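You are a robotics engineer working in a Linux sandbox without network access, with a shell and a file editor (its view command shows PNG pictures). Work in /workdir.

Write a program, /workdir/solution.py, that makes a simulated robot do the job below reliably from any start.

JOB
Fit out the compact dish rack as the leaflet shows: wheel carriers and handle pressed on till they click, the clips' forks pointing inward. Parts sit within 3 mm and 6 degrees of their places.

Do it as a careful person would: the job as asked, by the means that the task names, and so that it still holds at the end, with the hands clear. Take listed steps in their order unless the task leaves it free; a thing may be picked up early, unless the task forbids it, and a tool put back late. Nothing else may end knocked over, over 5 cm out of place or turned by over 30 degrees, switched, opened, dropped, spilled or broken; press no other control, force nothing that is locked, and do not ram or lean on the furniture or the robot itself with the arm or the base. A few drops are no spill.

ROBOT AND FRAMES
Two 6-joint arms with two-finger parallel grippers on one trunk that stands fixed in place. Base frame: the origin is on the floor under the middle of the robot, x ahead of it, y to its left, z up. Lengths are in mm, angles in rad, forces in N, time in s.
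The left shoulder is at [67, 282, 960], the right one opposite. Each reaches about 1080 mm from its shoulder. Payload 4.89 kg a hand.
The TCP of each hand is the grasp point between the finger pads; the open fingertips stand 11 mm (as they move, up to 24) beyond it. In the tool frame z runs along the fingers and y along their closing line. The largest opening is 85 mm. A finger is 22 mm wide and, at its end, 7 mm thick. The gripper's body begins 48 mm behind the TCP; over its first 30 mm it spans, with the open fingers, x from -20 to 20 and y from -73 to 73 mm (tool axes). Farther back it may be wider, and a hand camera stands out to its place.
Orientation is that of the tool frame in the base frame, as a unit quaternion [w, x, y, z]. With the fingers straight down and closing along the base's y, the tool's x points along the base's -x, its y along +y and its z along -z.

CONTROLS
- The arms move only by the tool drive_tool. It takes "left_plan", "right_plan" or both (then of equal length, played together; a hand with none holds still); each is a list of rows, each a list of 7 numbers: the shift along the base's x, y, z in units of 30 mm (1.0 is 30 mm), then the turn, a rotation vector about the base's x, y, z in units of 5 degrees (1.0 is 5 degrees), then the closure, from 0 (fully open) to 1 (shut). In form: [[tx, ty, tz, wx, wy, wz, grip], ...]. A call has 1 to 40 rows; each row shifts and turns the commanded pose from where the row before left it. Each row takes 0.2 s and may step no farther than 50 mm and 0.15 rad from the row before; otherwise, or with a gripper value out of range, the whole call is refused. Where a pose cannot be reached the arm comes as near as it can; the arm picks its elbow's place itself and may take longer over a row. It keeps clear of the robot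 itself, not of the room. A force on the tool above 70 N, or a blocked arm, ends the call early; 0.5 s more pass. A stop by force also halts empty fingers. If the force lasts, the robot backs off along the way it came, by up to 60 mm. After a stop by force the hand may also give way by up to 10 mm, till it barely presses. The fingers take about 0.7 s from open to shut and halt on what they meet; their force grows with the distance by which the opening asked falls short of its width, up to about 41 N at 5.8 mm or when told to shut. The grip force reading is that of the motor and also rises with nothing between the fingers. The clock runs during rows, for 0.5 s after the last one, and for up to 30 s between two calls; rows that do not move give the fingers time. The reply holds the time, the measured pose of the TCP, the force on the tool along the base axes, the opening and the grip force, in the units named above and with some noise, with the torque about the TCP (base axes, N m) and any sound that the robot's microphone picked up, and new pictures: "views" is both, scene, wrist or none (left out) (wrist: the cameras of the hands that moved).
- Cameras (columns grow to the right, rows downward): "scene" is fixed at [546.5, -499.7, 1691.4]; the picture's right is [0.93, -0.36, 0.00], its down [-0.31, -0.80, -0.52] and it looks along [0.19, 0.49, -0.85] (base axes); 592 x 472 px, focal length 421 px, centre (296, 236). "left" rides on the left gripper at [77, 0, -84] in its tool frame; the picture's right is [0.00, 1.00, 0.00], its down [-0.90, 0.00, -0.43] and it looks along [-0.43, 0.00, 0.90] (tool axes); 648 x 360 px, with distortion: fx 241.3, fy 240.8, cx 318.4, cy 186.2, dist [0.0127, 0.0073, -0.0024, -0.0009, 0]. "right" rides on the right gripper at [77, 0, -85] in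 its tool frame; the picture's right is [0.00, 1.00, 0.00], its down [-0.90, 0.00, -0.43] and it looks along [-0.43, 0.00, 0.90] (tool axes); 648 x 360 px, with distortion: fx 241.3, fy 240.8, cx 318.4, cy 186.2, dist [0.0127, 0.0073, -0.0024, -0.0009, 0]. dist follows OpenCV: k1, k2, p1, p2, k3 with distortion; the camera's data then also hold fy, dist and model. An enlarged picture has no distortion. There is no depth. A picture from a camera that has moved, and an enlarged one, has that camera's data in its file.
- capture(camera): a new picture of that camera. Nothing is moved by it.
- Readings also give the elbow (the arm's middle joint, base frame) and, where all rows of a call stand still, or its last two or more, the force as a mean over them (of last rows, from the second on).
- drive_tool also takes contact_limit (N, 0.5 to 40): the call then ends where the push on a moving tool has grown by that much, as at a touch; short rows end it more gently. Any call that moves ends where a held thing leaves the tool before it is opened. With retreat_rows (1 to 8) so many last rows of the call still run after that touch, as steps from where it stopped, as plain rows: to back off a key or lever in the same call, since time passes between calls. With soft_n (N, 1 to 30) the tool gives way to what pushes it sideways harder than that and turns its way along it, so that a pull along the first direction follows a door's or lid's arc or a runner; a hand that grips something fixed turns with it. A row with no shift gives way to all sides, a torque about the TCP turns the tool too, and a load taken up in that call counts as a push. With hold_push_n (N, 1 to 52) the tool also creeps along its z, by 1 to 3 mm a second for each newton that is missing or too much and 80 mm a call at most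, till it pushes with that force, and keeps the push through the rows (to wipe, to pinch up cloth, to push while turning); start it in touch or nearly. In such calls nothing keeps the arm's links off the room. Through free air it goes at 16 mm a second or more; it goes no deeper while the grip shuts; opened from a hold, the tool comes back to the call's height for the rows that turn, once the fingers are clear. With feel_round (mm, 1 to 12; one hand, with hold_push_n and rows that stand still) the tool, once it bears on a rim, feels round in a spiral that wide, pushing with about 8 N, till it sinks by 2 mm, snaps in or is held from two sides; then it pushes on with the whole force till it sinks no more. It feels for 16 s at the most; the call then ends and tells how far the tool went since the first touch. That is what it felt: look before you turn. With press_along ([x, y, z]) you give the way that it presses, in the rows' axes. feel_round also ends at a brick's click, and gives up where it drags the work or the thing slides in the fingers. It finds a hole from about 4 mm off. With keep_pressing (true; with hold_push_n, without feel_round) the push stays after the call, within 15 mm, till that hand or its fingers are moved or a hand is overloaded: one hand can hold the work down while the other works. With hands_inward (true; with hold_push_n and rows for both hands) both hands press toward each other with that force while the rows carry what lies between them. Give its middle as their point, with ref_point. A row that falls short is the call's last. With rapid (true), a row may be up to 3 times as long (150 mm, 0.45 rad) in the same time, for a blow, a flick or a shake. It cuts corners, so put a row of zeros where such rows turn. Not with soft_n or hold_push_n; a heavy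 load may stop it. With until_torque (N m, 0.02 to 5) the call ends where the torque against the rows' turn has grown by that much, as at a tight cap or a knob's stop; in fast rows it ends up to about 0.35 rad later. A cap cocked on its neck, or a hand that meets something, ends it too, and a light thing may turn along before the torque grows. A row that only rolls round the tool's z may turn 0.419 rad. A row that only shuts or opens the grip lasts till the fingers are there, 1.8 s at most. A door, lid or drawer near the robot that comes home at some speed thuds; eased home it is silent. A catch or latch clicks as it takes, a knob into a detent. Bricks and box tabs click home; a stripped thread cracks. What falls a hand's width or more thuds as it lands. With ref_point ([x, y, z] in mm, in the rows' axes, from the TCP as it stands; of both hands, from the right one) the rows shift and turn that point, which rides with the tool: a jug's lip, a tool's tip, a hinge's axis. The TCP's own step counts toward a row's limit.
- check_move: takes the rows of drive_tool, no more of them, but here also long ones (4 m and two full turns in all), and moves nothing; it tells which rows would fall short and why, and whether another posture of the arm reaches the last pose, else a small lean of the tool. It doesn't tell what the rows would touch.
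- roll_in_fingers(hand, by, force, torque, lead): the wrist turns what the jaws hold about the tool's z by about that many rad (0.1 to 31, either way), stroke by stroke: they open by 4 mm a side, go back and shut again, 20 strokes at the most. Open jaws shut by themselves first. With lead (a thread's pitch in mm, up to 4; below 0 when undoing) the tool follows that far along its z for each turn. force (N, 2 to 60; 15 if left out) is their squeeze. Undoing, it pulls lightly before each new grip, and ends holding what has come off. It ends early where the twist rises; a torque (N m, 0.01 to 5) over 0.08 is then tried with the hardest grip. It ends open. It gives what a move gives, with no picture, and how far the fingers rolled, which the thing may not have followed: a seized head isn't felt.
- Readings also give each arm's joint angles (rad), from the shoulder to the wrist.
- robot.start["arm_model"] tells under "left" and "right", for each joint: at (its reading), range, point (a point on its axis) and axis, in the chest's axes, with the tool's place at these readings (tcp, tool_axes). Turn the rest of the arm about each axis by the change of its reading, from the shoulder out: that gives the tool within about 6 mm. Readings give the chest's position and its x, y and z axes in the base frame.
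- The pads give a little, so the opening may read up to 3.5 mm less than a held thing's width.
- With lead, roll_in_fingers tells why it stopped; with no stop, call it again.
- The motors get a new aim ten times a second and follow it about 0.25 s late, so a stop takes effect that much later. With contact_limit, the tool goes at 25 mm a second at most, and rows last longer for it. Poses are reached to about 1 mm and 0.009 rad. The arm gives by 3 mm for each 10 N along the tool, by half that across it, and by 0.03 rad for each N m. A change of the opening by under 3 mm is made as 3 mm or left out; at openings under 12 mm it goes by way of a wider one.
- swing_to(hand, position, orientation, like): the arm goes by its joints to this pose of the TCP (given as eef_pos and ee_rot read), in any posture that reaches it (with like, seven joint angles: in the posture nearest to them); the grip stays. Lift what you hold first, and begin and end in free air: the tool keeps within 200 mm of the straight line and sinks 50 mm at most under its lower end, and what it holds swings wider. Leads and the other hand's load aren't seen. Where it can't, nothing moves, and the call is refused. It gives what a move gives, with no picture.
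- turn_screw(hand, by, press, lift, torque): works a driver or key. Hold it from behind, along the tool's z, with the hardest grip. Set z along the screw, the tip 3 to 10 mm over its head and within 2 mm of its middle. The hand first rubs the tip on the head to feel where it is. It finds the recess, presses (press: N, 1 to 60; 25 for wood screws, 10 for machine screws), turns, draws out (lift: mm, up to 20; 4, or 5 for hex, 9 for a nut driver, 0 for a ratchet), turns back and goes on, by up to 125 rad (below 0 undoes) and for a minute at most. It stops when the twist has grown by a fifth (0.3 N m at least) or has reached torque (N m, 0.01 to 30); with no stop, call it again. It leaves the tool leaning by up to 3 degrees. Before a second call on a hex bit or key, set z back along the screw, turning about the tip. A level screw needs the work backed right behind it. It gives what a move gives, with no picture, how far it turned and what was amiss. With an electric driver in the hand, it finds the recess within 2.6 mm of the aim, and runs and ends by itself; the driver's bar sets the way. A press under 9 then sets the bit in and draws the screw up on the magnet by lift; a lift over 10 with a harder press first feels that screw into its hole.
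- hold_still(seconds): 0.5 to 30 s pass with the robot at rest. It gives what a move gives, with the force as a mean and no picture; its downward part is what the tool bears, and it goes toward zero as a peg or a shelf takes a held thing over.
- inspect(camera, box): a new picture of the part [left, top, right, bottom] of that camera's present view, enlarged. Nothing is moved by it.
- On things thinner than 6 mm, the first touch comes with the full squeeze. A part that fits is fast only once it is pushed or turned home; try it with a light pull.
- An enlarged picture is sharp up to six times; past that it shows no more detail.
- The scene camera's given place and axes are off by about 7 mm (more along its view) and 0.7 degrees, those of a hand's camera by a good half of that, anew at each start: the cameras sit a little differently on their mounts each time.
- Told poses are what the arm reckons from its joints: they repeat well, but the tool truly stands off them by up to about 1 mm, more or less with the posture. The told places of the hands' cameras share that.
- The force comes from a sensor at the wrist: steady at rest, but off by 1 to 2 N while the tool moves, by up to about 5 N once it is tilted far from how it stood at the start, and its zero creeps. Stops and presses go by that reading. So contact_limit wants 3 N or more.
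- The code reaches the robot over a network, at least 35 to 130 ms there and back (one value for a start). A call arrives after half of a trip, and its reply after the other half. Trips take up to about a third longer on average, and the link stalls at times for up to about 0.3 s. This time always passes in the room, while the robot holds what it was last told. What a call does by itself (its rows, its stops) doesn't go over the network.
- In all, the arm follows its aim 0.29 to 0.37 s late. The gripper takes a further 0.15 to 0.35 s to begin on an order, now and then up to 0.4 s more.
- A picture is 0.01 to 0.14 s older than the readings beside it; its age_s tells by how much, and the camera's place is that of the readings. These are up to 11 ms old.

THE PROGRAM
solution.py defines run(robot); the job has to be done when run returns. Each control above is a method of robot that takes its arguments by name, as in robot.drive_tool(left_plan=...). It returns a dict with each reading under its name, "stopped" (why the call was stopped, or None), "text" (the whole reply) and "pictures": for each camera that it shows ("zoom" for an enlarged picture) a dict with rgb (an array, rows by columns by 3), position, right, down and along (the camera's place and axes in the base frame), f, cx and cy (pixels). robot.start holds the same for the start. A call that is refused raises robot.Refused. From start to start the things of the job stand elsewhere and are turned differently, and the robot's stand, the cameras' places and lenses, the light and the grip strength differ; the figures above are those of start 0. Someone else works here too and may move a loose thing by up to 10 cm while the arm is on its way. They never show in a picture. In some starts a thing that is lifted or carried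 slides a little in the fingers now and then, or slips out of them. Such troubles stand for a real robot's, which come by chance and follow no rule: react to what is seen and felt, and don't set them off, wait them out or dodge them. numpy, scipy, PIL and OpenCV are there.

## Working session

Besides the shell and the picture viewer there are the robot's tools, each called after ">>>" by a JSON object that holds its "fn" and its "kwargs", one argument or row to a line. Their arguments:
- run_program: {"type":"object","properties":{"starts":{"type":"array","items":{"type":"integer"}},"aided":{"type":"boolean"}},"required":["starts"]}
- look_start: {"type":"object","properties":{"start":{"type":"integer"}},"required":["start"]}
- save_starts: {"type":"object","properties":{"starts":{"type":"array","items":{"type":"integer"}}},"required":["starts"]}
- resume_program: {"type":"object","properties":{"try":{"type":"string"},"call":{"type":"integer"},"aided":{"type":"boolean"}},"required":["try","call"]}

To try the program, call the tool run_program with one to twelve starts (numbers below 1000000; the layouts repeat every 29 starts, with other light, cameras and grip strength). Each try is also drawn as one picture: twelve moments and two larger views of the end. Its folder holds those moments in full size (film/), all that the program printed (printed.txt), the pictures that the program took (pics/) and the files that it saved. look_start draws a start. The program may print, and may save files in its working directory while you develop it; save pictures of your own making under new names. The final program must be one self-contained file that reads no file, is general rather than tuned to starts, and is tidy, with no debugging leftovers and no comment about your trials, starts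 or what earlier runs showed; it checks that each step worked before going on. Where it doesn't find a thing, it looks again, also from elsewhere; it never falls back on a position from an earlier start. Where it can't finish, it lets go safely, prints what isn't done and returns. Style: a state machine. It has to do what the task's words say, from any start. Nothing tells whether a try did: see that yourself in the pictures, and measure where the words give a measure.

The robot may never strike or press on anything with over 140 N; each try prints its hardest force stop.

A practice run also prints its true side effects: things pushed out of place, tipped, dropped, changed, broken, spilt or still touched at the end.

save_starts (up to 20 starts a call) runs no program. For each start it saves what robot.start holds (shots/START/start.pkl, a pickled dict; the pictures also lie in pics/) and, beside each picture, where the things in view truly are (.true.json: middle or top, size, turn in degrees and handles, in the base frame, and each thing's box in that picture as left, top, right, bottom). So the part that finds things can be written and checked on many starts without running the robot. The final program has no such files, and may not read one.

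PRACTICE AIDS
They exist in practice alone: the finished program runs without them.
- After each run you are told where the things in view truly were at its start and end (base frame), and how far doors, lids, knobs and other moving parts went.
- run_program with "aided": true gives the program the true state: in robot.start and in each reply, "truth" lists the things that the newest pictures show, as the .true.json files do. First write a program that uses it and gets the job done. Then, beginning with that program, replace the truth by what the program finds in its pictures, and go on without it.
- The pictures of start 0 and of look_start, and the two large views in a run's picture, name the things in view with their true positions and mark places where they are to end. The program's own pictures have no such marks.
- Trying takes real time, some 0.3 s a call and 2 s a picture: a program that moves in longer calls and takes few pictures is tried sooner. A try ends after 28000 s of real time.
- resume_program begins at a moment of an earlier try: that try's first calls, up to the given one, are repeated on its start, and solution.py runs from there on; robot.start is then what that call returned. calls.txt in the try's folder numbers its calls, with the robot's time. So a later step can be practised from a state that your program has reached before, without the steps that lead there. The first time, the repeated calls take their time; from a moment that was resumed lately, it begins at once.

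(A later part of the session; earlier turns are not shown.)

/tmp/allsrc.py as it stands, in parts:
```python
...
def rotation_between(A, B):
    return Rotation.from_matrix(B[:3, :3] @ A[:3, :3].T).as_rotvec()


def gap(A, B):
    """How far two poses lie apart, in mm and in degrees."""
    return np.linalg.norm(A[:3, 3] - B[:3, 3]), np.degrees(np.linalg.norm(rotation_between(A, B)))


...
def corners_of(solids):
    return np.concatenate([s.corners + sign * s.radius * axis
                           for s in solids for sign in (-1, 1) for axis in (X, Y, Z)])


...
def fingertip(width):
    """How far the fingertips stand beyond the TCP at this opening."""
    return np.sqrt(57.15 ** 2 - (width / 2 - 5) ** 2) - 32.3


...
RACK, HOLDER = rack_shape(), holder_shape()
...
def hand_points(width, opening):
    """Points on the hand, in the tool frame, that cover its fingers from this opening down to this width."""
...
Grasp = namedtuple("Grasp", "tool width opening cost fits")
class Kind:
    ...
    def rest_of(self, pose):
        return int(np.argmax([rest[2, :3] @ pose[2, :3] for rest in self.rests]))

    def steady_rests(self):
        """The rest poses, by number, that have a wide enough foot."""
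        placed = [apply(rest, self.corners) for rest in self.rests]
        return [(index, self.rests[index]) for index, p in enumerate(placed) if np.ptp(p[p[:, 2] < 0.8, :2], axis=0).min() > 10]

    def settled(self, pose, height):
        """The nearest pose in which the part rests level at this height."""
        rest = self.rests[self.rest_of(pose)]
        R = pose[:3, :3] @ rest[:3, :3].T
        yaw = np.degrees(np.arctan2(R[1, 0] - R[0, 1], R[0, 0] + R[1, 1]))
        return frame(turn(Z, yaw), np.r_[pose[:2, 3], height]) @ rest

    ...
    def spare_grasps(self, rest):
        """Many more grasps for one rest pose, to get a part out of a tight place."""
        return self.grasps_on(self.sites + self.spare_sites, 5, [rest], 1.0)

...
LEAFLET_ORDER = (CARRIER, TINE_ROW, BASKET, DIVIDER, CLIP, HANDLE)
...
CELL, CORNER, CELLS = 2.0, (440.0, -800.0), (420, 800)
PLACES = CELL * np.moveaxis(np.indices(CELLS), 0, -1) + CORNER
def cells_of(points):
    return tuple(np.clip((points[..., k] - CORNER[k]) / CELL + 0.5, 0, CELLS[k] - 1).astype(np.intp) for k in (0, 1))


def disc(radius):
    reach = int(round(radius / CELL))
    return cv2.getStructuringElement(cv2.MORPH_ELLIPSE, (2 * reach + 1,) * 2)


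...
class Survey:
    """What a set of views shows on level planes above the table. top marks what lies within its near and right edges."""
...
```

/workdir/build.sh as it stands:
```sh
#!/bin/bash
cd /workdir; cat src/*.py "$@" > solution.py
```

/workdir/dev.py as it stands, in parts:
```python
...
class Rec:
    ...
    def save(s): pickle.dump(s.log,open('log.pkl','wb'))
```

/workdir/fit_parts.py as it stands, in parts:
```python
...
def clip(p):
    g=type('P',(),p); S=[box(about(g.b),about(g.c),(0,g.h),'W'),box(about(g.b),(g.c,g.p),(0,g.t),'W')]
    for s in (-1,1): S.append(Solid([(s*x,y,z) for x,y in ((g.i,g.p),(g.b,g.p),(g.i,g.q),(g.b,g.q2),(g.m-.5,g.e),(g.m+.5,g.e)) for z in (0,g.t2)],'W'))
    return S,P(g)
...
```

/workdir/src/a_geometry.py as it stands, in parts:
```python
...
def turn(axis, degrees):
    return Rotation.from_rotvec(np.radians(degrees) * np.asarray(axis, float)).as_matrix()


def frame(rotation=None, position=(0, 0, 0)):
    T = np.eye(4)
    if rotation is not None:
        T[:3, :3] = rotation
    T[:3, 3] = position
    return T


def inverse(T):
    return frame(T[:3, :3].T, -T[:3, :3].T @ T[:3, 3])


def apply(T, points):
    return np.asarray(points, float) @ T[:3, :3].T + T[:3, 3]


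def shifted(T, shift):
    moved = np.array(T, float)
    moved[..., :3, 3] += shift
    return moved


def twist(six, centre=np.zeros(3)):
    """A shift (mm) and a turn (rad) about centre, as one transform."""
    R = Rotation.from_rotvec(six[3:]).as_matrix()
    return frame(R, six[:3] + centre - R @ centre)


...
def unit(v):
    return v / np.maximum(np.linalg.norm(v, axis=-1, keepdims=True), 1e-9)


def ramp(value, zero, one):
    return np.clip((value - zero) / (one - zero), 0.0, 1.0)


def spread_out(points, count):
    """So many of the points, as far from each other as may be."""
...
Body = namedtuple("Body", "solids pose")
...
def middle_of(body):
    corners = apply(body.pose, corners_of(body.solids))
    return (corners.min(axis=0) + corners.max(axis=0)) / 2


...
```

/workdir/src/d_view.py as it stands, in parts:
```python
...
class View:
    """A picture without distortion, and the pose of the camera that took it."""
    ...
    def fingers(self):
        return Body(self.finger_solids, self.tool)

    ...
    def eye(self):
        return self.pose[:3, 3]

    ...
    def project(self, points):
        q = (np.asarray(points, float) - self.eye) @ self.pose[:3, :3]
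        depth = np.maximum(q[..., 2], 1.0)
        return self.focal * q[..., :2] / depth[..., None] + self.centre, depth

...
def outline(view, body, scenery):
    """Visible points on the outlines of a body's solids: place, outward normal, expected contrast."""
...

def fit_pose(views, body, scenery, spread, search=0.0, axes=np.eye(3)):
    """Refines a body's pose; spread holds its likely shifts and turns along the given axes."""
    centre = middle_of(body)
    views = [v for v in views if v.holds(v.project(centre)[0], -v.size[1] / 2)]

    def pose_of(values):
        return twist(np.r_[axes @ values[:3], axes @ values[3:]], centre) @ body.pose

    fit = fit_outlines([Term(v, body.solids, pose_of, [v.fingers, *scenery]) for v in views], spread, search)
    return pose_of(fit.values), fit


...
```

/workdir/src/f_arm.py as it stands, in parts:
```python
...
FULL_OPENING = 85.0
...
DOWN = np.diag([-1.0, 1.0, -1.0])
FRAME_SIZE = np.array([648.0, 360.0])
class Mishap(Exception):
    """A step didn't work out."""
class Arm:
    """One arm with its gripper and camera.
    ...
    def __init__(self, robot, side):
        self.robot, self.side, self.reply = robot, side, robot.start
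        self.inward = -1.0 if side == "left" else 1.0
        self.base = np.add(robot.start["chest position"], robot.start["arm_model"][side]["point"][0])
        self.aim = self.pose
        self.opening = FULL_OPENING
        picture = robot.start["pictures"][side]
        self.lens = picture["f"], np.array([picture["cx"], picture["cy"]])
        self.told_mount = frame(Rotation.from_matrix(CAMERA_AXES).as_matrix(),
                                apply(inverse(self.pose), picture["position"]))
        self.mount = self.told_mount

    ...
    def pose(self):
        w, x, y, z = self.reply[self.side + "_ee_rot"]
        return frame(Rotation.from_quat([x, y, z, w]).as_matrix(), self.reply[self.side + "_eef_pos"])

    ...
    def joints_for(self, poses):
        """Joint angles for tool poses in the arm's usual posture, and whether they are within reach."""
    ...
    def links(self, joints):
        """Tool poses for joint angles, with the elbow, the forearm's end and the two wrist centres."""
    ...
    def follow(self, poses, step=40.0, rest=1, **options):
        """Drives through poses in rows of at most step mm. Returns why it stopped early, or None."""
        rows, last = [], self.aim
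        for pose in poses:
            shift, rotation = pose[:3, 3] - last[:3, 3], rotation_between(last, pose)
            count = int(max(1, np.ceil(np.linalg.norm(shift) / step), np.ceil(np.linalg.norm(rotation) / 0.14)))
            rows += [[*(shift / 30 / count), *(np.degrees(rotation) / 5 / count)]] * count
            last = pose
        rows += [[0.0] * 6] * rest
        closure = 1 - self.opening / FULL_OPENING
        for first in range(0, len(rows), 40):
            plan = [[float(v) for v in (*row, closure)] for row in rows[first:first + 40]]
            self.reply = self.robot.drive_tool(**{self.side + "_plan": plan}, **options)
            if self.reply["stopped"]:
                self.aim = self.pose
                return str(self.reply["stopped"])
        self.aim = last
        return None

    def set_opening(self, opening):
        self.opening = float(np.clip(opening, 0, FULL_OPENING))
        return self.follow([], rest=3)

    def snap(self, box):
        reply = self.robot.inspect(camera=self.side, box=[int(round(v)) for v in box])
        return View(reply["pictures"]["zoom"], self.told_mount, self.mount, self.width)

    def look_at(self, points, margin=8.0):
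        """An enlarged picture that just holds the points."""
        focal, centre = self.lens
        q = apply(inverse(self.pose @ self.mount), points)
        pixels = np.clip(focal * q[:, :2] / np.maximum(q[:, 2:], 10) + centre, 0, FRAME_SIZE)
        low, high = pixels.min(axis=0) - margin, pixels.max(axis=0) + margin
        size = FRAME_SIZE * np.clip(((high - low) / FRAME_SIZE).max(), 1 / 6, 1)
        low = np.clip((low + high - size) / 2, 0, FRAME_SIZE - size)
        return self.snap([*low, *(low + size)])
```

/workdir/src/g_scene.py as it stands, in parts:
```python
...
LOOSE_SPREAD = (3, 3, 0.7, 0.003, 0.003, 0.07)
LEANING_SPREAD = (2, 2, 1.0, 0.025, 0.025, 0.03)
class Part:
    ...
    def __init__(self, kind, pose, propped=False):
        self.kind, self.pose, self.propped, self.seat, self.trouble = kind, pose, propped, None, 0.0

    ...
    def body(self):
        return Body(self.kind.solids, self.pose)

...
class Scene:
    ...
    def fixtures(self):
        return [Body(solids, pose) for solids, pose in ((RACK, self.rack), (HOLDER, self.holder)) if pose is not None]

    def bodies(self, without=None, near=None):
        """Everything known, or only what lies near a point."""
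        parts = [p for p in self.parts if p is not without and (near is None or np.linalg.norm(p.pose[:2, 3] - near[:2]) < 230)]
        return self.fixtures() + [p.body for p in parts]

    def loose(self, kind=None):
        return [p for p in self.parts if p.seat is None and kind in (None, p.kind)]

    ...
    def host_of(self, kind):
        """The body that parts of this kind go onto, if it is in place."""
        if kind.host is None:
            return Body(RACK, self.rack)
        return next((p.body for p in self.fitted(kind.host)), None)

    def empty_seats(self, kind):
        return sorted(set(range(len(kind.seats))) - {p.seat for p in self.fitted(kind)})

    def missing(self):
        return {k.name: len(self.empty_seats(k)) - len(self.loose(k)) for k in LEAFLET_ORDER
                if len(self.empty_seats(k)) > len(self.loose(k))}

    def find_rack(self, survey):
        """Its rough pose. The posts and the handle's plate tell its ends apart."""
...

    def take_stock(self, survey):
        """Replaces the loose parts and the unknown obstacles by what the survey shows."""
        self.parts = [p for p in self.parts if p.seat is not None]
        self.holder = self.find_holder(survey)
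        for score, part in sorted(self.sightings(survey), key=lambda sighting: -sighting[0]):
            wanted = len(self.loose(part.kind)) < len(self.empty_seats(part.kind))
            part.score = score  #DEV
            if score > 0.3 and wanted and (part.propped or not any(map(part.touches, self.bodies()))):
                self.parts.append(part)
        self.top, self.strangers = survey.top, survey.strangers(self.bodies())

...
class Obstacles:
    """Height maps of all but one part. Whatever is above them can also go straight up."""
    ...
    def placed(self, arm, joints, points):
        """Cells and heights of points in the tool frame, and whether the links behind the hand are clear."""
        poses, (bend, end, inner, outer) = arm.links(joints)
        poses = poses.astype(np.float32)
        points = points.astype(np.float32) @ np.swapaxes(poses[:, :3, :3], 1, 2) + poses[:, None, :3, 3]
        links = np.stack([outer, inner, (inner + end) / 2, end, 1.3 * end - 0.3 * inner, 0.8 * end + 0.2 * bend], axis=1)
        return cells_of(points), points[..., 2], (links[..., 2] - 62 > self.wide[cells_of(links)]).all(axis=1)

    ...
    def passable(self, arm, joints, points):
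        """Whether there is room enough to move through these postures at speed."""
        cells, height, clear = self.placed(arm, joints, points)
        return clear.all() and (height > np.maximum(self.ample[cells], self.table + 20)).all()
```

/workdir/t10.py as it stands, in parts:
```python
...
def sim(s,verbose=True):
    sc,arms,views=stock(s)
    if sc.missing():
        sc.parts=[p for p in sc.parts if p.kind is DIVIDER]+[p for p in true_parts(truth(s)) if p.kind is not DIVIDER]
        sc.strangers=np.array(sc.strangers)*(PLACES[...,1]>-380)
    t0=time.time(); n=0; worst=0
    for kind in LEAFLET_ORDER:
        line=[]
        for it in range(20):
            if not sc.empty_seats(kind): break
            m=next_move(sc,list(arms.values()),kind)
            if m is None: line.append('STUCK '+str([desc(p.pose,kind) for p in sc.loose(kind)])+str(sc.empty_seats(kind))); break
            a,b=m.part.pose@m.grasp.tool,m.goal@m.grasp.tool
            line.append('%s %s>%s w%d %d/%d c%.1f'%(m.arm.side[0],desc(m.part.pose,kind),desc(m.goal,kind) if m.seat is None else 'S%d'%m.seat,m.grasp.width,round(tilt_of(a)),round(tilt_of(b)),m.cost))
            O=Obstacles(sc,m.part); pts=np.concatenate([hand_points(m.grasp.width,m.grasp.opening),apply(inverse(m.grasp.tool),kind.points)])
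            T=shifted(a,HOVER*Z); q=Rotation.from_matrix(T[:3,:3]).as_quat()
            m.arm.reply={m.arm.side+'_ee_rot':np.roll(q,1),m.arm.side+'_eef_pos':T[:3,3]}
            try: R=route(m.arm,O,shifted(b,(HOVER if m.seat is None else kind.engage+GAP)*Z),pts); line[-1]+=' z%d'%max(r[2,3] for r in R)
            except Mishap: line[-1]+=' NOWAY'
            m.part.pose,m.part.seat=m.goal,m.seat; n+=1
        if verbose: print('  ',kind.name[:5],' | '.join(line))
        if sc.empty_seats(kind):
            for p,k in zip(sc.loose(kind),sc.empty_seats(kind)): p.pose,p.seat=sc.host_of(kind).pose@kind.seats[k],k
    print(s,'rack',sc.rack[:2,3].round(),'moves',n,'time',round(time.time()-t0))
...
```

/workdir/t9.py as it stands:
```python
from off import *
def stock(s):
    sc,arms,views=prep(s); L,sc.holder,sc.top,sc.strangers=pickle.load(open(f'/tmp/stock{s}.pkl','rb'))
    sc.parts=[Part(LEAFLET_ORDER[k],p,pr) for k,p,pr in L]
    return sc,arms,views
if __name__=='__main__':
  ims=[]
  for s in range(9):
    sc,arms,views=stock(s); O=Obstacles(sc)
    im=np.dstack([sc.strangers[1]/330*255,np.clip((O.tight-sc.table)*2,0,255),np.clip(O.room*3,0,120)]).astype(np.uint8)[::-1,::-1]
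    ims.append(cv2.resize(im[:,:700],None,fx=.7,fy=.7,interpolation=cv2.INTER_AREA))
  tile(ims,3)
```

```bash
cd /workdir && export OMP_NUM_THREADS=1 && cat > src/h_plan.py <<'E'


# ---------------------------------------------------------------- planning

HOVER, GAP, REGRASP_COST = 60.0, 14.0, 3.0

# One pick and place. goal is the part's pose after it; seat is None if that is on the table.
Move = namedtuple("Move", "cost part arm grasp goal seat")


def tilt_of(tools):
    return np.degrees(np.arccos(np.clip(-tools[..., 2, 2], -1, 1)))


def hand_costs(arm, obstacles, tools, points, rise=HOVER):
    """What speaks against having the hand at these poses and rising from them; infinite where it can't."""
    joints, within = arm.joints_for(tools)
    above, also = arm.joints_for(shifted(tools, rise * Z))
    rows, costs = np.flatnonzero(within & also), np.full(len(tools), np.inf)
    strain = ramp(np.minimum(joints[rows, 2], above[rows, 2]), 0.55, 0.15) + ramp(np.abs(joints[rows, 5]), 2.8, 3.0)
    snags = sum(np.abs((tools[rows] - snag)[:, :3] / (0.15, 0.15, 0.15, 8)).max(axis=(1, 2)) < 1 for snag in arm.snags)
    costs[rows] = (tilt_of(tools[rows]) / 40) ** 2 + 2 * strain + 3 * snags + obstacles.cost(arm, joints[rows], points)
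    return costs


class Planner:
    """Finds the next move for one kind of part. A hold is one arm with one grasp."""

    def __init__(self, scene, kind, holds):
        self.scene, self.kind, self.holds = scene, kind, holds

    def costs(self, obstacles, poses, rests, rise=HOVER):
        """For each pose of the part and each hold, the cost of having the hand there."""
        costs = np.full((len(poses), len(self.holds)), np.inf)
        for column, (arm, grasp) in enumerate(self.holds):
            rows = np.flatnonzero(np.take(grasp.fits, rests))
            if len(rows):
                points = hand_points(grasp.width, grasp.opening)
                costs[rows, column] = grasp.cost / 2 + hand_costs(arm, obstacles, poses[rows] @ grasp.tool, points, rise)
        return costs

    def at_part(self, obstacles, part):
        return self.costs(obstacles, part.pose[None], [self.kind.rest_of(part.pose)])[0]

    def at_seats(self, obstacles):
        """The empty seats, the poses that the part may have on them, and their costs."""
        host = self.scene.host_of(self.kind).pose
        seats, poses = zip(*[(seat, host @ self.kind.seats[seat] @ twin)
                             for seat in self.scene.empty_seats(self.kind) for twin in self.kind.twins])
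        lean = np.array([tilt_of(poses[0] @ grasp.tool) for _, grasp in self.holds])
        costs = self.costs(obstacles, np.array(poses), [0] * len(poses), self.kind.engage + GAP)
        return seats, poses, costs + np.where(lean < self.kind.lean, 2 * (lean / self.kind.lean) ** 2, np.inf)

    def on_table(self, obstacles):
        """Poses for setting the part down, at the roomiest place of each patch of table near the rack, and their costs."""
        room = obstacles.room * np.all(np.abs(PLACES - self.scene.rack[:2, 3]) < (220, 480), axis=-1)
        patches = np.arange(CELLS[0])[:, None] // 25 * CELLS[1] + np.arange(CELLS[1]) // 25
        places = [PLACES[cell] for cell in ndimage.maximum_position(room, patches, np.unique(patches[room > 20]))]
        poses, rests, cramped = [], [], []
        for index, rest in self.kind.steady_rests():
            centred = shifted(rest, middle_of(Body(self.kind.solids, rest)) * (-1, -1, 0))
            turned = np.array([frame(turn(Z, yaw), self.scene.table * Z) @ centred for yaw in range(0, 360, 15)])
            for place in places:
                placed = shifted(turned, np.r_[place, 0])
                least = obstacles.room[cells_of(apply_each(placed, self.kind.points))].min(axis=1)
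                poses += list(placed[least > 11])
                rests += [index] * np.sum(least > 11)
                cramped += list(ramp(least[least > 11], 35, 10))
        poses = np.reshape(poses, (-1, 4, 4))
        return poses, self.costs(obstacles, poses, np.array(rests, int)) + 0.5 * np.reshape(cramped, (-1, 1))

    def by_table(self, obstacles):
        """For each hold: what is left to pay if the part is set down and taken anew, and where to set it down."""
        poses, costs = self.on_table(obstacles)
        if not len(poses):
            return np.full(len(self.holds), np.inf), [None] * len(self.holds)
        left = to_seat = self.at_seats(obstacles)[2].min(axis=0)
        for _ in range(4):
            onward = costs + REGRASP_COST + (costs + left).min(axis=1, keepdims=True)
            left = np.minimum(to_seat, onward.min(axis=0))
        return onward.min(axis=0), poses[onward.argmin(axis=0)]

    def best_move(self, parts):
        """The first move of the cheapest way to get one of these parts onto a seat, or None."""
        moves, picks = [], []
        for part in parts:
            obstacles = Obstacles(self.scene, part)
            picks.append(self.at_part(obstacles, part))
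            seats, poses, costs = self.at_seats(obstacles)
            row, column = np.unravel_index((costs + picks[-1]).argmin(), costs.shape)
            moves.append(Move(costs[row, column] + picks[-1][column], part, *self.holds[column], poses[row], seats[row]))
        if min(move.cost for move in moves) > REGRASP_COST + 2.5 and np.isfinite(picks).any():
            left, goals = self.by_table(Obstacles(self.scene, parts[0] if len(parts) == 1 else None))
            for part, pick in zip(parts, picks):
                column = (pick + left).argmin()
                moves.append(Move(pick[column] + left[column], part, *self.holds[column], goals[column], None))
        best = min(moves, key=lambda move: move.cost)
        return best if np.isfinite(best.cost) else None


def next_move(scene, arms, kind):
    """Plans with the usual grasps, and also with the best spare ones if those hardly get at any part."""
    holds, parts = list(itertools.product(arms, kind.grasps)), scene.loose(kind)
    picks = [Planner(scene, kind, holds).at_part(Obstacles(scene, part), part).min() for part in parts]
    move = Planner(scene, kind, holds).best_move(parts) if min(picks) < 5 else None
    if move is None:
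        for part in parts:
            spare = list(itertools.product(arms, kind.spare_grasps(kind.rest_of(part.pose))))
            costs = Planner(scene, kind, spare).at_part(Obstacles(scene, part), part)
            holds += [spare[k] for k in costs.argsort()[:8] if np.isfinite(costs[k])]
        move = Planner(scene, kind, holds).best_move(parts)
    return move


def fingertip_holds(scene, arm, part):
    """The best few poses in which the shut fingertips bear on a low, level face of the part, and their costs."""
    window, relief = scene.relief(part.body)
    level = (relief > 0) & (relief < 25) & (cv2.erode(relief, disc(2), borderValue=0) > cv2.dilate(relief, disc(6)) - 0.5)
    if not level.any():
        return []
    spots = spread_out(np.dstack([PLACES[window], scene.table + relief])[level], 12)
    points, (x, y, _) = hand_points(0, 0), spots[0] - arm.base
    tools = []
    for side, tilt, roll in itertools.product((-25, 0, 25), range(0, 41, 5), range(0, 360, 15)):
        R = turn(Z, np.degrees(np.arctan2(y, x)) + side) @ turn(Y, -tilt) @ turn(Z, roll) @ DOWN
        turned = points @ R.T
        lowest = turned[turned[:, 2] < turned[:, 2].min() + 0.5].mean(axis=0)
        tools += [frame(R, spot - lowest) for spot in spots]
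    tools = np.array(tools)
    offset = np.linalg.norm(apply_each(tools, [fingertip(0) * Z])[:, 0] - middle_of(part.body), axis=1)
    costs = hand_costs(arm, Obstacles(scene), shifted(tools, 4 * Z), points) + offset / 25
    return [(tools[k], costs[k]) for k in costs.argsort()[:30] if np.isfinite(costs[k])]


def next_drag(scene, arms, part):
    """A move that slides a part under the shut fingertips to where it is easier to grasp, or None."""
    kind, obstacles = part.kind, Obstacles(scene, part)
    shifts = np.array([[turn(Z, way) @ X * length for length in range(10, 171, 10)] for way in range(0, 360, 15)])
    points, centre = apply(part.pose, kind.points), middle_of(part.body)
    room = obstacles.room[cells_of(points + shifts[:, :, None])].min(axis=-1)
    free = np.minimum.accumulate(room, axis=1) >= np.clip(obstacles.room[cells_of(points)].min() - 2, 1, 8)
    if not free.any():
        return None
    planner, ends = Planner(scene, kind, list(itertools.product(arms, kind.grasps))), np.full(free.shape, np.inf)
    ends[free] = 0.01 * np.min([np.linalg.norm(centre + shifts[free] - arm.base, axis=1) for arm in arms], axis=0)
    for yaw in (-0.35, 0, 0.35):
        poses = np.array([twist(np.r_[shift, yaw * Z], centre) @ part.pose for shift in shifts[free]])
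        ends[free] += planner.costs(obstacles, poses, [kind.rest_of(part.pose)] * len(poses)).min(axis=1).clip(0, 8) / 3
    ends[:, :2] = np.inf
    moves = []
    for arm in arms:
        for tool, cost in fingertip_holds(scene, arm, part):
            along = np.full(free.shape, np.inf)
            along[free] = hand_costs(arm, obstacles, np.array([shifted(tool, s) for s in shifts[free]]), hand_points(0, 0))
            costs = (cost + np.maximum.accumulate(along, axis=1)) / 2 + ends
            best = np.unravel_index(costs.argmin(), costs.shape)
            grasp = Grasp(inverse(part.pose) @ tool, 0, 0, 0, ())
            moves.append(Move(costs[best], part, arm, grasp, shifted(part.pose, shifts[best]), None))
    return min((move for move in moves if np.isfinite(move.cost)), key=lambda move: move.cost, default=None)


def climb(arm, pose, points, level):
    """Poses that lead up till all the points are above the level, drawing back where the arm is too short."""
    poses, rise = [pose], level - apply(pose, points)[:, 2].min()
    for step in np.diff(np.linspace(0, rise, int(np.ceil(max(rise, 0) / 25)) + 1)):
        back = unit((arm.base - poses[-1][:3, 3]) * (1, 1, 0))
        tries = np.array([shifted(poses[-1], step * Z + distance * back) for distance in range(0, 120, 4)])
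        poses.append(tries[np.argmax(arm.joints_for(tries)[0][:, 2] > 0.16)])
    return poses


def route(arm, obstacles, goal, points):
    """Poses that lead up, across and down to the goal, with a short halt at each corner."""
    for level in obstacles.table + np.array([105, 145, 190, 240, 300, 360]):
        up, down = (climb(arm, pose, points, level) for pose in (arm.pose, goal))
        start, end = arm.joints_for([up[-1], down[-1]])[0]
        across = np.linspace(start, end, int(np.abs((end - start) / (0.04, 0.06, 0.07, 0.1, 0.1, 0.12)).max()) + 2)
        slanting = [pose for leg in (up, down) for pose in leg if np.any(pose[:2, 3] != leg[0][:2, 3])]
        if obstacles.passable(arm, across, points) and not (
                slanting and np.isinf(obstacles.cost(arm, arm.joints_for(slanting)[0], points)).any()):
            return up[1:] + list(arm.links(across)[0]) + down[::-1]
    raise Mishap("the %s arm finds no free way" % arm.side)
E
python3 - <<'E'
p='/workdir/src/a_geometry.py'; s=open(p).read()
s=s.replace('''def shifted(''','''def apply_each(poses, points):
    return points @ np.swapaxes(poses[:, :3, :3], 1, 2) + poses[:, None, :3, 3]


def shifted(''')
open(p,'w').write(s)
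p='/workdir/src/g_scene.py'; s=open(p).read()
s=s.replace('''        poses = poses.astype(np.float32)
        points = points.astype(np.float32) @ np.swapaxes(poses[:, :3, :3], 1, 2) + poses[:, None, :3, 3]
''','''        points = apply_each(poses.astype(np.float32), points.astype(np.float32))
''')
s=s.replace("self.kind, self.pose, self.propped, self.seat, self.trouble = kind, pose, propped, None, 0.0","self.kind, self.pose, self.propped, self.seat = kind, pose, propped, None")
open(p,'w').write(s)
p='/workdir/src/f_arm.py'; s=open(p).read()
s=s.replace("        self.opening = FULL_OPENING\n","        self.opening, self.snags = FULL_OPENING, []\n")
open(p,'w').write(s)
p='/workdir/t10.py'; s=open(p).read()
s=s.replace("            if m is None: line","            if m is None:\n                t1=time.time(); m=next_drag(sc,list(arms.values()),sc.loose(kind)[0]); line.append('DRAG %.0fs'%(time.time()-t1))\n            if m is None: line")
open(p,'w').write(s)
E
(timeout 570 python3 t10.py 0 2 > /tmp/a.txt 2>&1 & timeout 570 python3 t10.py 5 9 > /tmp/b.txt 2>&1; wait);  grep -hE "STUCK|NOWAY|DRAG|rack|Error|line" /tmp/a.txt /tmp/b.txt | cut -c1-900
```

```text
   clip l r0(599,-70)>S1 w20 15/15 c4.2 z926 | DRAG 1s | r r0(1091,-185)>r0(978,-298) w0 35/35 c11.6 z878 | r r0(978,-298)>S0 w20 30/30 c5.1 z914
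0 rack [774.  45.] moves 22 time 24
   wheel r r0(743,-244)>S1 w36 0/0 c1.7 z946 | l r1(646,-208)>r0(688,522) w36 60/30 c8.3 z986 | l r0(688,522)>S0 w36 0/0 c1.7 z954 | r r1(770,-393)>r0(648,-200) w36 45/45 c8.8 z901 | l r0(648,-200)>S2 w36 0/0 c2.1 z950 | DRAG 1s | r r1(984,29)>r1(984,-120) w0 20/20 c18.7 z893 | r r1(984,-120)>r1(761,-238) w32 20/20 c13.6 z923 | l r1(761,-238)>r0(688,522) w36 60/30 c8.7 z947 | l r0(688,522)>S3 w36 0/0 c2.2 z948
2 rack [775.  44.] moves 23 time 49
   wheel l r0(694,-215)>S2 w36 0/0 c1.4 z958 | r r0(757,-177)>S0 w36 0/0 c1.7 z942 | r r0(843,-187)>S1 w36 0/0 c1.7 z942 | DRAG 1s | r r1(979,1)>r1(966,-47) w0 25/25 c19.7 z891 | DRAG 1s | r r1(966,-47)>r1(1014,-60) w0 25/25 c18.7 z893 | DRAG 1s | r r1(1014,-60)>r1(964,-60) w0 25/25 c19.6 z892 | DRAG 1s | r r1(964,-60)>r1(1008,-35) w0 25/25 c18.5 z893 | r r1(1008,-35)>r1(757,-188) w32 30/30 c16.0 z923 | l r1(757,-188)>r0(638,544) w36 60/30 c7.3 z986 | l r0(638,544)>S3 w36 0/0 c0.7 z950
5 rack [774.  95.] moves 24 time 49
9 rack [774. -57.] moves 21 time 29
```

```bash
cd /workdir && export OMP_NUM_THREADS=1 && cat > src/i_job.py <<'E'


# ---------------------------------------------------------------- the job

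# Where the hands look from: ahead, outward, height, yaw outward and tilt forward.
OUTLOOKS = ((680, 370, 1090, 0, 0), (930, 420, 1090, -90, 15), (880, 100, 1075, 0, 12),
            (690, 60, 1060, 0, 0), (770, 60, 1040, 80, 0))
OTHER_OUTLOOKS = ((0, 0, 0, 0, 0), (-40, 50, 10, -25, 5), (-15, -50, 20, 25, -5))
WIDE_BOX, FINGER_BOX = (81, 0, 567, 270), (130, 144, 518, 360)
RACK_SPREAD = (4, 4, 1.5, 0.001, 0.001, 0.02)
NEAR_SPREAD = (1.5, 1.5, 1.0, 0.003, 0.003, 0.005)
HELD_SPREAD = (2.0, 0.5, 2.0, 0.012, 0.06, 0.02)
FITTED_SPREAD = (2, 2, 2, 0.03, 0.03, 0.03)
MOST_MISHAPS, MOST_MOVES = 14, 70


class Job:
    """Each state is a method that returns the next state. A Mishap leads to recover."""

    def __init__(self, robot):
        self.arms = [Arm(robot, side) for side in ("left", "right")]
        self.scene = Scene()
        self.move = self.held = None
        self.surveys = self.vain_surveys = self.mishaps = self.moves = self.tries = 0
        self.checked = False

    def run(self):
        state = self.survey
        while state:
            log("==", state.__name__)  #DEV
            try:
                state = state()
            except Mishap as mishap:
                print("Trouble:", mishap)
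                self.mishaps += 1
                state = None if state == self.finish else self.recover if self.mishaps < 2 * MOST_MISHAPS else self.finish
        self.report()

    # ---- moving about

    def travel(self, arm, goal, lowest_width=None):
        """Takes the hand to the goal with what it holds, after the other hand has made way."""
        for other in self.arms:
            if other is not arm and gap(other.pose, other.parked)[0] > 20:
                self.drive(other, other.parked)
        self.drive(arm, goal)

    def drive(self, arm, goal):
        holding = self.held is not None and arm is self.move.arm
        width = round(arm.width)
        points = hand_points(width, width)
        if holding:
            points = np.concatenate([points, apply(self.held, self.move.part.kind.points)])
        arm.aim = arm.pose
        stopped = arm.follow(route(arm, Obstacles(self.scene, self.move.part if holding else None), goal, points))
        if stopped or gap(arm.pose, goal)[0] > 5:
            raise Mishap("the %s hand didn't get where it should: %s" % (arm.side, stopped))

    def hover_over(self, tool):
        """A pose above the move's tool pose, and the widest opening that has room there."""
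        arm, obstacles = self.move.arm, Obstacles(self.scene, self.move.part)
        for opening, rise in itertools.product((FULL_OPENING, 60.0), (HOVER, HOVER + 25, HOVER + 50)):
            if np.isfinite(hand_costs(arm, obstacles, shifted(tool, (rise - 12) * Z)[None], hand_points(opening, opening), 12)):
                return shifted(tool, rise * Z), opening
        return shifted(tool, HOVER * Z), self.move.grasp.opening

    def lift(self):
        arm = self.move.arm
        arm.aim = arm.pose
        rises = [shifted(arm.pose, rise * Z) for rise in (HOVER, 45, 30, 15)]
        if arm.follow([rises[np.argmax(arm.joints_for(rises)[0][:, 2] > 0.1)]], step=20):
            raise Mishap("the %s hand was stopped as it rose" % arm.side)

    def grips(self):
        width = self.move.grasp.width
        return max(width - 5, 0.4 * width) < self.move.arm.width < width + 4

    # ---- looking

    def sweep(self, arm):
        """Pictures of the table from one hand, and one of its fingers."""
        views, outward = [], -arm.inward
        arm.set_opening(FULL_OPENING)
        for x, y, z, yaw, tilt in np.add(OUTLOOKS, OTHER_OUTLOOKS[self.vain_surveys % len(OTHER_OUTLOOKS)]):
            self.travel(arm, frame(turn(Y, -tilt) @ turn(Z, yaw * outward) @ DOWN, (x, 20 + y * outward, z)))
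            views.append(arm.snap(WIDE_BOX))
            if len(views) == 1 and self.scene.rack is None:
                arm.finger_view = arm.snap(FINGER_BOX)
        return views

    def calibrate(self, sweeps):
        """Finds the rack, and by it and the fingers how each camera sits on its hand."""
        for arm, views in sweeps.items():
            calibrate(views, arm.finger_view)
        rough = self.scene.find_rack(Survey(sum(sweeps.values(), []), self.scene.table))
        if rough is None:
            return False
        racks = []
        for arm, views in sweeps.items():
            rack = fit_pose(views, Body(RACK, rough), [], RACK_SPREAD, 8)[0]
            for _ in range(3):
                rack, fit = calibrate(views, arm.finger_view, rack)
            log("calibrated", arm.side, rack[:3, 3], fit.support, (inverse(arm.told_mount) @ views[0].mount)[:3, 3])  #DEV
            arm.mount = views[0].mount
            racks.append(rack)
        rack = np.mean(racks, axis=0)
        self.scene.rack = frame(turn(Z, np.degrees(np.arctan2(rack[1, 0], rack[0, 0]))), rack[:3, 3])
        self.scene.table = rack[2, 3]
        return True

    def look_closely(self, arm, body, spread, search, without=None, around=None, margin=25.0, **options):
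        """Takes a picture of a body, or of the points around, and fits the body to it."""
        points = apply(body.pose, corners_of(body.solids)) if around is None else around
        view = arm.look_at(points, margin)
        scenery = [other for other in self.scene.bodies(without, near=points.mean(axis=0)) if not np.array_equal(other.pose, body.pose)]
        if self.held is not None and body.solids is not self.move.part.kind.solids:
            scenery.append(Body(self.move.part.kind.solids, view.tool @ self.held))
        pose, fit = fit_pose([view], body, scenery, spread, search, **options)
        show(view, body, pose, fit, scenery)  #DEV
        return pose, fit

    # ---- states

    def survey(self):
        sweeps = {arm: self.sweep(arm) for arm in self.arms}
        if self.scene.rack is None and not self.calibrate(sweeps):
            self.vain_surveys += 1
            return self.survey if self.vain_surveys < len(OTHER_OUTLOOKS) else self.finish
        for views in sweeps.values():
            rack = fit_pose(views, Body(RACK, self.scene.rack), [p.body for p in self.scene.parts if p.seat is not None], NEAR_SPREAD, 4)[0]
            for view in views:
                view.tool = self.scene.rack @ inverse(rack) @ view.tool
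        survey = Survey(sum(sweeps.values(), []), self.scene.table)
        self.scene.check_fitted(survey)
        self.scene.take_stock(survey)
        log("stock", self.scene.missing(), [(p.kind.name[:4], p.kind.rest_of(p.pose), *p.pose[:2, 3].round(), round(p.score, 2)) for p in self.scene.loose()])  #DEV
        self.checked = True
        return self.choose

    def choose(self):
        kind = next((kind for kind in LEAFLET_ORDER if self.scene.empty_seats(kind)), None)
        if kind is None:
            return self.finish if self.checked else self.survey
        if self.mishaps >= MOST_MISHAPS or self.moves >= MOST_MOVES:
            return self.finish
        parts = self.scene.loose(kind)
        self.move = next_move(self.scene, self.arms, kind) if parts else None
        if self.move is None:
            drags = filter(None, (next_drag(self.scene, self.arms, part) for part in parts))
            self.move = min(drags, key=lambda move: move.cost, default=None)
        if self.move is None:
            self.vain_surveys += 1
            return self.survey if self.vain_surveys <= len(OTHER_OUTLOOKS) else self.finish
        self.moves, self.tries, self.checked = self.moves + 1, 0, False
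        log_move(self.move)  #DEV
        return self.approach

    def approach(self):
        """Measures the part from just above it."""
        _, part, arm, grasp, _, _ = self.move
        hover, opening = self.hover_over(part.pose @ grasp.tool)
        self.travel(arm, shifted(hover, 0 * Z)) if False else None  #DEV
        arm.set_opening(opening)
        self.travel(arm, hover)
        pose, fit = self.look_closely(arm, part.body, LEANING_SPREAD if part.propped else LOOSE_SPREAD, 10, part)
        if fit.support < 0.5:
            raise Mishap("the %s isn't where it was seen" % part.kind.name)
        moved, part.pose = gap(pose, part.pose), pose
        if moved[0] > 4 or moved[1] > 4:
            return self.choose
        return self.grasp if grasp.width else self.drag

    def grasp(self):
        _, part, arm, grasp, _, _ = self.move
        tool = part.pose @ grasp.tool
        arm.set_opening(grasp.opening)
        arm.settle(shifted(tool, (arm.pose[2, 3] - tool[2, 3]) * Z))
        arm.follow([tool], contact_limit=6)
        log_arm(arm, "down", tool)  #DEV
        if arm.pose[2, 3] - tool[2, 3] > 3.5:
            arm.snags.append(tool)
            raise Mishap("the fingers met something above the " + part.kind.name)
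        arm.set_opening(0)
        log_arm(arm, "shut", tool)  #DEV
        if not self.grips():
            arm.snags.append(tool)
            raise Mishap("the fingers missed the " + part.kind.name)
        self.held = inverse(arm.pose) @ part.pose
        self.lift()
        return self.carry

    def drag(self):
        _, part, arm, grasp, goal, _ = self.move
        tool = part.pose @ grasp.tool
        arm.set_opening(0)
        arm.settle(shifted(tool, (arm.pose[2, 3] - tool[2, 3]) * Z))
        arm.follow([shifted(tool, -4 * Z)], contact_limit=4)
        log_arm(arm, "touch", tool)  #DEV
        if abs(arm.pose[2, 3] - tool[2, 3]) > 3.5:
            arm.snags.append(tool)
            raise Mishap("the fingertips didn't find the top of the " + part.kind.name)
        shift = (goal[:3, 3] - part.pose[:3, 3]) * (1, 1, 0)
        arm.follow([shifted(arm.aim, shift)], step=8, hold_push_n=5, press_along=[0, 0, -1])
        log_arm(arm, "dragged", shifted(tool, shift))  #DEV
        self.lift()
        return self.survey

    def carry(self):
        _, part, arm, _, goal, seat = self.move
        if self.grips():
            self.travel(arm, shifted(goal, (HOVER / 2 if seat is None else part.kind.engage + GAP) * Z) @ inverse(self.held))
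        if not self.grips():
            raise Mishap("the %s slipped out" % part.kind.name)
        return self.sight

    def sight(self):
        """Measures how the part sits in the fingers and, over a seat, where that seat is."""
        _, part, arm, _, goal, seat = self.move
        kind, tool = part.kind, arm.pose
        pose, fit = self.look_closely(arm, Body(kind.solids, tool @ self.held), HELD_SPREAD, 8, part, axes=tool[:3, :3], centre=tool[:3, 3])
        if fit.support > 0.4:
            self.held = inverse(tool) @ pose
        if seat is None:
            return self.set_down
        host = self.scene.host_of(kind)
        self.host_pose, fit = self.look_closely(arm, host, NEAR_SPREAD, 4, part, around=apply(goal, kind.corners), margin=45.0)
        return self.insert

    def set_down(self):
        _, part, arm, _, goal, _ = self.move
        tool = goal @ inverse(self.held)
        arm.settle(shifted(tool, HOVER / 2 * Z))
        arm.follow([shifted(tool, -3 * Z)], contact_limit=4)
        log_arm(arm, "set", tool)  #DEV
        if arm.pose[2, 3] - tool[2, 3] > 5:
            raise Mishap("something is in the way of setting down the " + part.kind.name)
        part.pose, part.propped = part.kind.settled(arm.pose @ self.held, self.scene.table), False
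        return self.release

    def insert(self):
        _, part, arm, _, goal, seat = self.move
        kind = part.kind
        self.seen_goal = self.host_pose @ inverse(self.scene.host_of(kind).pose) @ goal
        tool = self.seen_goal @ inverse(self.held)
        arm.settle(shifted(tool, (kind.engage + 4) * Z))
        log_arm(arm, "above", shifted(tool, (kind.engage + 4) * Z))  #DEV
        arm.heard.clear()
        arm.follow([shifted(tool, -2 * Z)], contact_limit=kind.touch)
        log_arm(arm, "in", tool)  #DEV
        if arm.pose[2, 3] - tool[2, 3] > kind.engage / 2:
            arm.follow([], rest=3, hold_push_n=kind.touch + 6, press_along=[0, 0, -1], feel_round=5)
            log_arm(arm, "felt", tool)  #DEV
        for force in (25, 38, 50) if kind.clicks else (10,):
            if arm.pose[2, 3] - tool[2, 3] < kind.engage / 2 and "snap" not in arm.heard and (kind.clicks or arm.pose[2, 3] - tool[2, 3] > 1.5):
                arm.follow([], rest=6, hold_push_n=force, press_along=[0, 0, -1])
                arm.aim = arm.pose
                log_arm(arm, "pressed", tool)  #DEV
        if "snap" in arm.heard if kind.clicks else arm.pose[2, 3] - tool[2, 3] < 3:
            part.pose, part.seat = goal, seat
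            return self.release
        self.tries += 1
        if self.tries == 3:
            arm.snags.append(tool)
            raise Mishap("the %s doesn't go home" % kind.name)
        arm.aim = arm.pose
        arm.follow([shifted(arm.pose, (tool[2, 3] + kind.engage + GAP - arm.pose[2, 3]) * Z)], step=15)
        return self.carry

    def release(self):
        _, part, arm, grasp, _, seat = self.move
        self.held = None
        arm.set_opening(grasp.opening)
        self.lift()
        return self.choose if seat is None else self.verify

    def verify(self):
        _, part, arm, _, _, _ = self.move
        pose, fit = self.look_closely(arm, Body(part.kind.solids, self.seen_goal), FITTED_SPREAD, 8, part)
        shift, angle = gap(pose, self.seen_goal)
        if fit.support < 0.4 or shift > 2.5 or angle > 4:
            raise Mishap("the %s doesn't seem to sit right" % part.kind.name)
        self.vain_surveys = 0
        return self.choose

    def recover(self):
        """Puts back what the hand still holds; otherwise looks at everything anew."""
        if self.move is None:
            return self.survey
        _, part, arm, grasp, goal, _ = self.move
        if self.held is not None and self.grips() and goal is not part.pose:
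            self.move = self.move._replace(goal=part.pose, seat=None)
            self.lift()
            return self.carry
        self.held = None
        arm.set_opening(max(grasp.opening, arm.opening))
        self.lift()
        self.move = None
        return self.survey

    def finish(self):
        for arm in self.arms:
            self.drive(arm, arm.parked)

    def report(self):
        undone = ["%d x %s" % (len(self.scene.empty_seats(kind)), kind.name) for kind in LEAFLET_ORDER if self.scene.empty_seats(kind)]
        print("Not fitted: " + ", ".join(undone) if undone else "The rack is fitted out.")


def run(robot):
    Job(robot).run()
E
python3 - <<'E'
p='/workdir/src/i_job.py'; s=open(p).read()
s=s.replace("        self.travel(arm, shifted(hover, 0 * Z)) if False else None  #DEV\n","").replace(", lowest_width=None","")
open(p,'w').write(s)
p='/workdir/src/f_arm.py'; s=open(p).read()
s=s.replace("self.opening, self.snags = FULL_OPENING, []\n","self.parked = frame(turn(Z, -25 * self.inward) @ DOWN, (430, -560 * self.inward, 1080))\n        self.opening, self.snags, self.heard = FULL_OPENING, [], set()\n")
s=s.replace('''            if self.reply["stopped"]:
''','''            self.heard.update(str(self.reply.get("heard", "")).replace(",", " ").split())
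            if self.reply["stopped"]:
''')
old=s[s.index("    def set_opening"):s.index("    def snap")]
new='''    def settle(self, pose):
        """Goes to a pose nearby, and corrects by what the joints read."""
        for _ in range(3):
            shift, angle = gap(self.pose, pose)
            if shift > 0.6 or angle > 0.35:
                self.aim = self.pose
                self.follow([pose], step=15)
        self.aim = pose

    def set_opening(self, opening):
        if opening != self.opening:
            self.opening = float(opening)
            self.follow([], rest=3)

'''
s=s.replace(old,new)
old=s[s.index("    def look_at"):]
new='''    def look_at(self, points, margin):
        """An enlarged picture that holds the points with so many mm around them."""
        focal, centre = self.lens
        q = apply(inverse(self.pose @ self.mount), points)
        depth = np.maximum(q[:, 2:], 30)
        low = np.clip(focal * (q[:, :2] - margin) / depth + centre, 0, FRAME_SIZE).min(axis=0)
        high = np.clip(focal * (q[:, :2] + margin) / depth + centre, 0, FRAME_SIZE).max(axis=0)
        size = FRAME_SIZE * np.clip(((high - low) / FRAME_SIZE).max(), 1 / 6, 1)
        low = np.clip((low + high - size) / 2, 0, FRAME_SIZE - size)
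        return self.snap([*low, *(low + size)])
'''
s=s.replace(old,new)
open(p,'w').write(s)
p='/workdir/src/d_view.py'; s=open(p).read()
s=s.replace('''search=0.0, axes=np.eye(3)):
    """Refines a body's pose; spread holds its likely shifts and turns along the given axes."""
    centre = middle_of(body)
    views = [v for v in views if v.holds(v.project(centre)[0], -v.size[1] / 2)]
''','''search=0.0, axes=np.eye(3), centre=None):
    """Refines a body's pose; spread holds its likely shifts and turns along the given axes."""
    centre = middle_of(body) if centre is None else centre
    views = [v for v in views if len(views) == 1 or v.holds(v.project(centre)[0], -v.size[1] / 2)]
''')
open(p,'w').write(s)
p='/workdir/src/g_scene.py'; s=open(p).read()
s=s.replace('''    def take_stock(''','''    def check_fitted(self, survey):
        """Counts a fitted part as loose again if it is seen off its seat."""
        for part in [p for p in self.parts if p.seat is not None]:
            scenery = self.fixtures() + [p.body for p in self.parts if p.seat is not None and p is not part]
            pose, fit = fit_pose(survey.views, part.body, scenery, (2, 2, 2, 0.03, 0.03, 0.03), 6)
            log("  fitted", part.kind.name, part.seat, (pose - part.pose)[:3, 3], round(gap(pose, part.pose)[1], 1), round(fit.support, 2), fit.count)  #DEV

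    def take_stock(''')
open(p,'w').write(s)
E
cat > devtail.py <<'E'


import pickle, time, traceback
from PIL import Image
np.set_printoptions(precision=2, suppress=True, linewidth=200, legacy='1.25')
LOG = None; SHOWN = []; CALLS = [0]; JOB = [None]
def log(*a):
    global LOG
    if LOG is None: LOG = open('log.txt', 'w')
    print('[%d]' % CALLS[0], *a, file=LOG, flush=True)
    if a[0] == '==' and a[1] in ('choose', 'survey') and JOB[0]: dump(JOB[0])
def dump(j):
    sc = j.scene
    if sc.rack is None: return
    d = dict(rack=sc.rack, table=sc.table, holder=sc.holder, top=sc.top, strangers=np.array(sc.strangers, np.float16), parts=[(LEAFLET_ORDER.index(p.kind), p.pose, p.propped, p.seat) for p in sc.parts],
             mounts=[a.mount for a in j.arms], told=[a.told_mount for a in j.arms], opening=[a.opening for a in j.arms])
    import gzip
    pickle.dump(d, gzip.open('state%03d.gz' % CALLS[0], 'wb', 1))
def log_move(m):
    k = m.part.kind; d = lambda P: 'r%d(%d,%d)' % (k.rest_of(P), P[0, 3], P[1, 3])
    log('MOVE', k.name, m.arm.side, d(m.part.pose), '>', d(m.goal) if m.seat is None else 'S%d' % m.seat, 'w%d' % m.grasp.width,
        'tilt %d/%d' % (round(tilt_of(m.part.pose @ m.grasp.tool)), round(tilt_of(m.goal @ m.grasp.tool))), 'cost %.1f' % m.cost)
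def log_arm(a, tag, T):
    r = a.reply
    log('   ', tag, 'off', a.pose[:3, 3] - T[:3, 3], '%.1fdeg' % gap(a.pose, T)[1], 'F', a.force, 'w', a.width, (r['stopped'] or '')[:140], r.get('heard', ''))
def show(view, body, pose, fit, scenery):
    name = {id(k.solids): k.name for k in LEAFLET_ORDER}.get(id(body.solids), 'rack')
    log('    look#%d' % len(SHOWN), name, 'shift', middle_of(Body(body.solids, pose)) - middle_of(body), 'rot', np.degrees(rotation_between(body.pose, pose)), 'support %.2f n %d' % (fit.support, fit.count))
    im = (255 * (np.clip(view.rgb - 5, 0, 255) / 255) ** (1 / 1.4)).astype(np.uint8)
    p = outline(view, Body(body.solids, pose), [view.fingers, *scenery])[0]
    for q in view.project(p)[0]: cv2.circle(im, tuple(int(v) for v in np.round(q)), 1, (255, 0, 0), -1)
    Image.fromarray(im).save('look%03d.jpg' % len(SHOWN), quality=85)
    SHOWN.append(1)
    pickle.dump((view.pic, view.tool, view.mount, view.width, name, body.pose, pose, [({id(k.solids): k.name for k in LEAFLET_ORDER}.get(id(b.solids), 'rack' if b.solids is RACK else 'holder'), b.pose) for b in scenery]), open('look%03d.pkl' % (len(SHOWN) - 1), 'wb'))
_init = View.__init__
def _vinit(self, picture, told_mount, mount, width):
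    _init(self, picture, told_mount, mount, width); self.pic, self.width = dict(picture), width
View.__init__ = _vinit
_S = Survey.__init__
def _sinit(self, views, table):
    _S(self, views, table)
    pickle.dump([(v.pic, v.tool, v.mount, v.width) for v in views], open('survey%03d.pkl' % CALLS[0], 'wb'))
Survey.__init__ = _sinit
class Rec:
    def __init__(s, robot): s._r = robot; s.start = robot.start; s.Refused = robot.Refused
    def __getattr__(s, n):
        f = getattr(s._r, n)
        def g(**kw):
            CALLS[0] += 1
            return f(**kw)
        return g
RESUME = None
def run(robot):
    t0 = time.time()
    j = JOB[0] = Job(Rec(robot)) if RESUME is None else RESUME(Rec(robot))
    try: j.run()
    finally: log('real time', round(time.time() - t0), 'cpu', round(time.process_time()), 'robot time', j.arms[0].reply['time'], j.arms[1].reply['time'])
E
./build.sh devtail.py && python3 -c "import solution"
```

```text
(no output)
```

>>> {"fn": "run_program", "kwargs": {
  "starts": [0]
}}

```text
start 0: the program ran to its end; ended at 1098 s after 473 calls; force stops 0; side effects: none; picture: runs/013_start0/film.png
truly, at the start (base frame, mm): tine row middle [704.0, 398.0, 772.0], turned -4.0 degrees; tine row middle [782.0, 368.0, 772.0], turned 165.0 degrees; tine row middle [1006.0, 211.0, 772.0], turned -3.0 degrees; tine row middle [882.0, 378.0, 772.0], turned 7.0 degrees; tine row middle [955.0, 326.0, 772.0], turned 179.0 degrees; narrow cutlery basket middle [921.0, -364.0, 777.0], turned 109.0 degrees; basket divider middle [885.0, -192.0, 791.0], turned 0.0 degrees; basket divider middle [885.0, -232.0, 791.0], turned 0.0 degrees; basket divider middle [885.0, -269.0, 791.0], turned 0.0 degrees; stem glass clip middle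 [609.0, -54.0, 749.0], turned 150.0 degrees; stem glass clip middle [1074.0, -176.0, 749.0], turned -117.0 degrees; wheel carrier middle [657.0, -219.0, 750.0], turned -121.0 degrees; wheel carrier middle [690.0, -354.0, 750.0], turned 78.0 degrees; wheel carrier middle [966.0, -50.0, 750.0], turned -2.0 degrees; wheel carrier middle [748.0, -226.0, 763.0], turned -8.0 degrees; rack handle middle [649.0, 342.0, 754.0], turned -101.0 degrees
truly, at the end (base frame, mm): tine row middle [775.0, 46.0, 800.0], turned -90.0 degrees; tine row middle [775.0, 7.0, 800.0], turned 90.0 degrees; tine row middle [776.0, 167.0, 800.0], turned -90.0 degrees; tine row middle [775.0, 87.0, 800.0], turned 90.0 degrees; tine row middle [775.0, 127.0, 800.0], turned -90.0 degrees; narrow cutlery basket middle [775.0, -66.0, 805.0], turned 90.0 degrees; basket divider middle [775.0, -65.0, 818.0], turned -90.0 degrees; basket divider middle [822.0, -66.0, 818.0], turned -90.0 degrees; basket divider middle [728.0, -66.0, 818.0], turned -90.0 degrees; stem glass clip middle [874.0, 146.0, 853.0], turned -90.0 degrees; stem glass clip middle [873.0, 66.0, 853.0], turned -91.0 degrees; wheel carrier middle [712.0, 226.0, 779.0], turned -90.0 degrees; wheel carrier middle [839.0, -136.0, 779.0], turned -90.0 degrees; wheel carrier middle [840.0, 226.0, 779.0], turned -90.0 degrees; wheel carrier middle [711.0, -136.0, 779.0], turned -90.0 degrees; rack handle middle [657.0, 45.0, 856.0], turned 90.0 degrees
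Trouble: the tine row doesn't seem to sit right
Trouble: the handle doesn't seem to sit right
The rack is fitted out.
```

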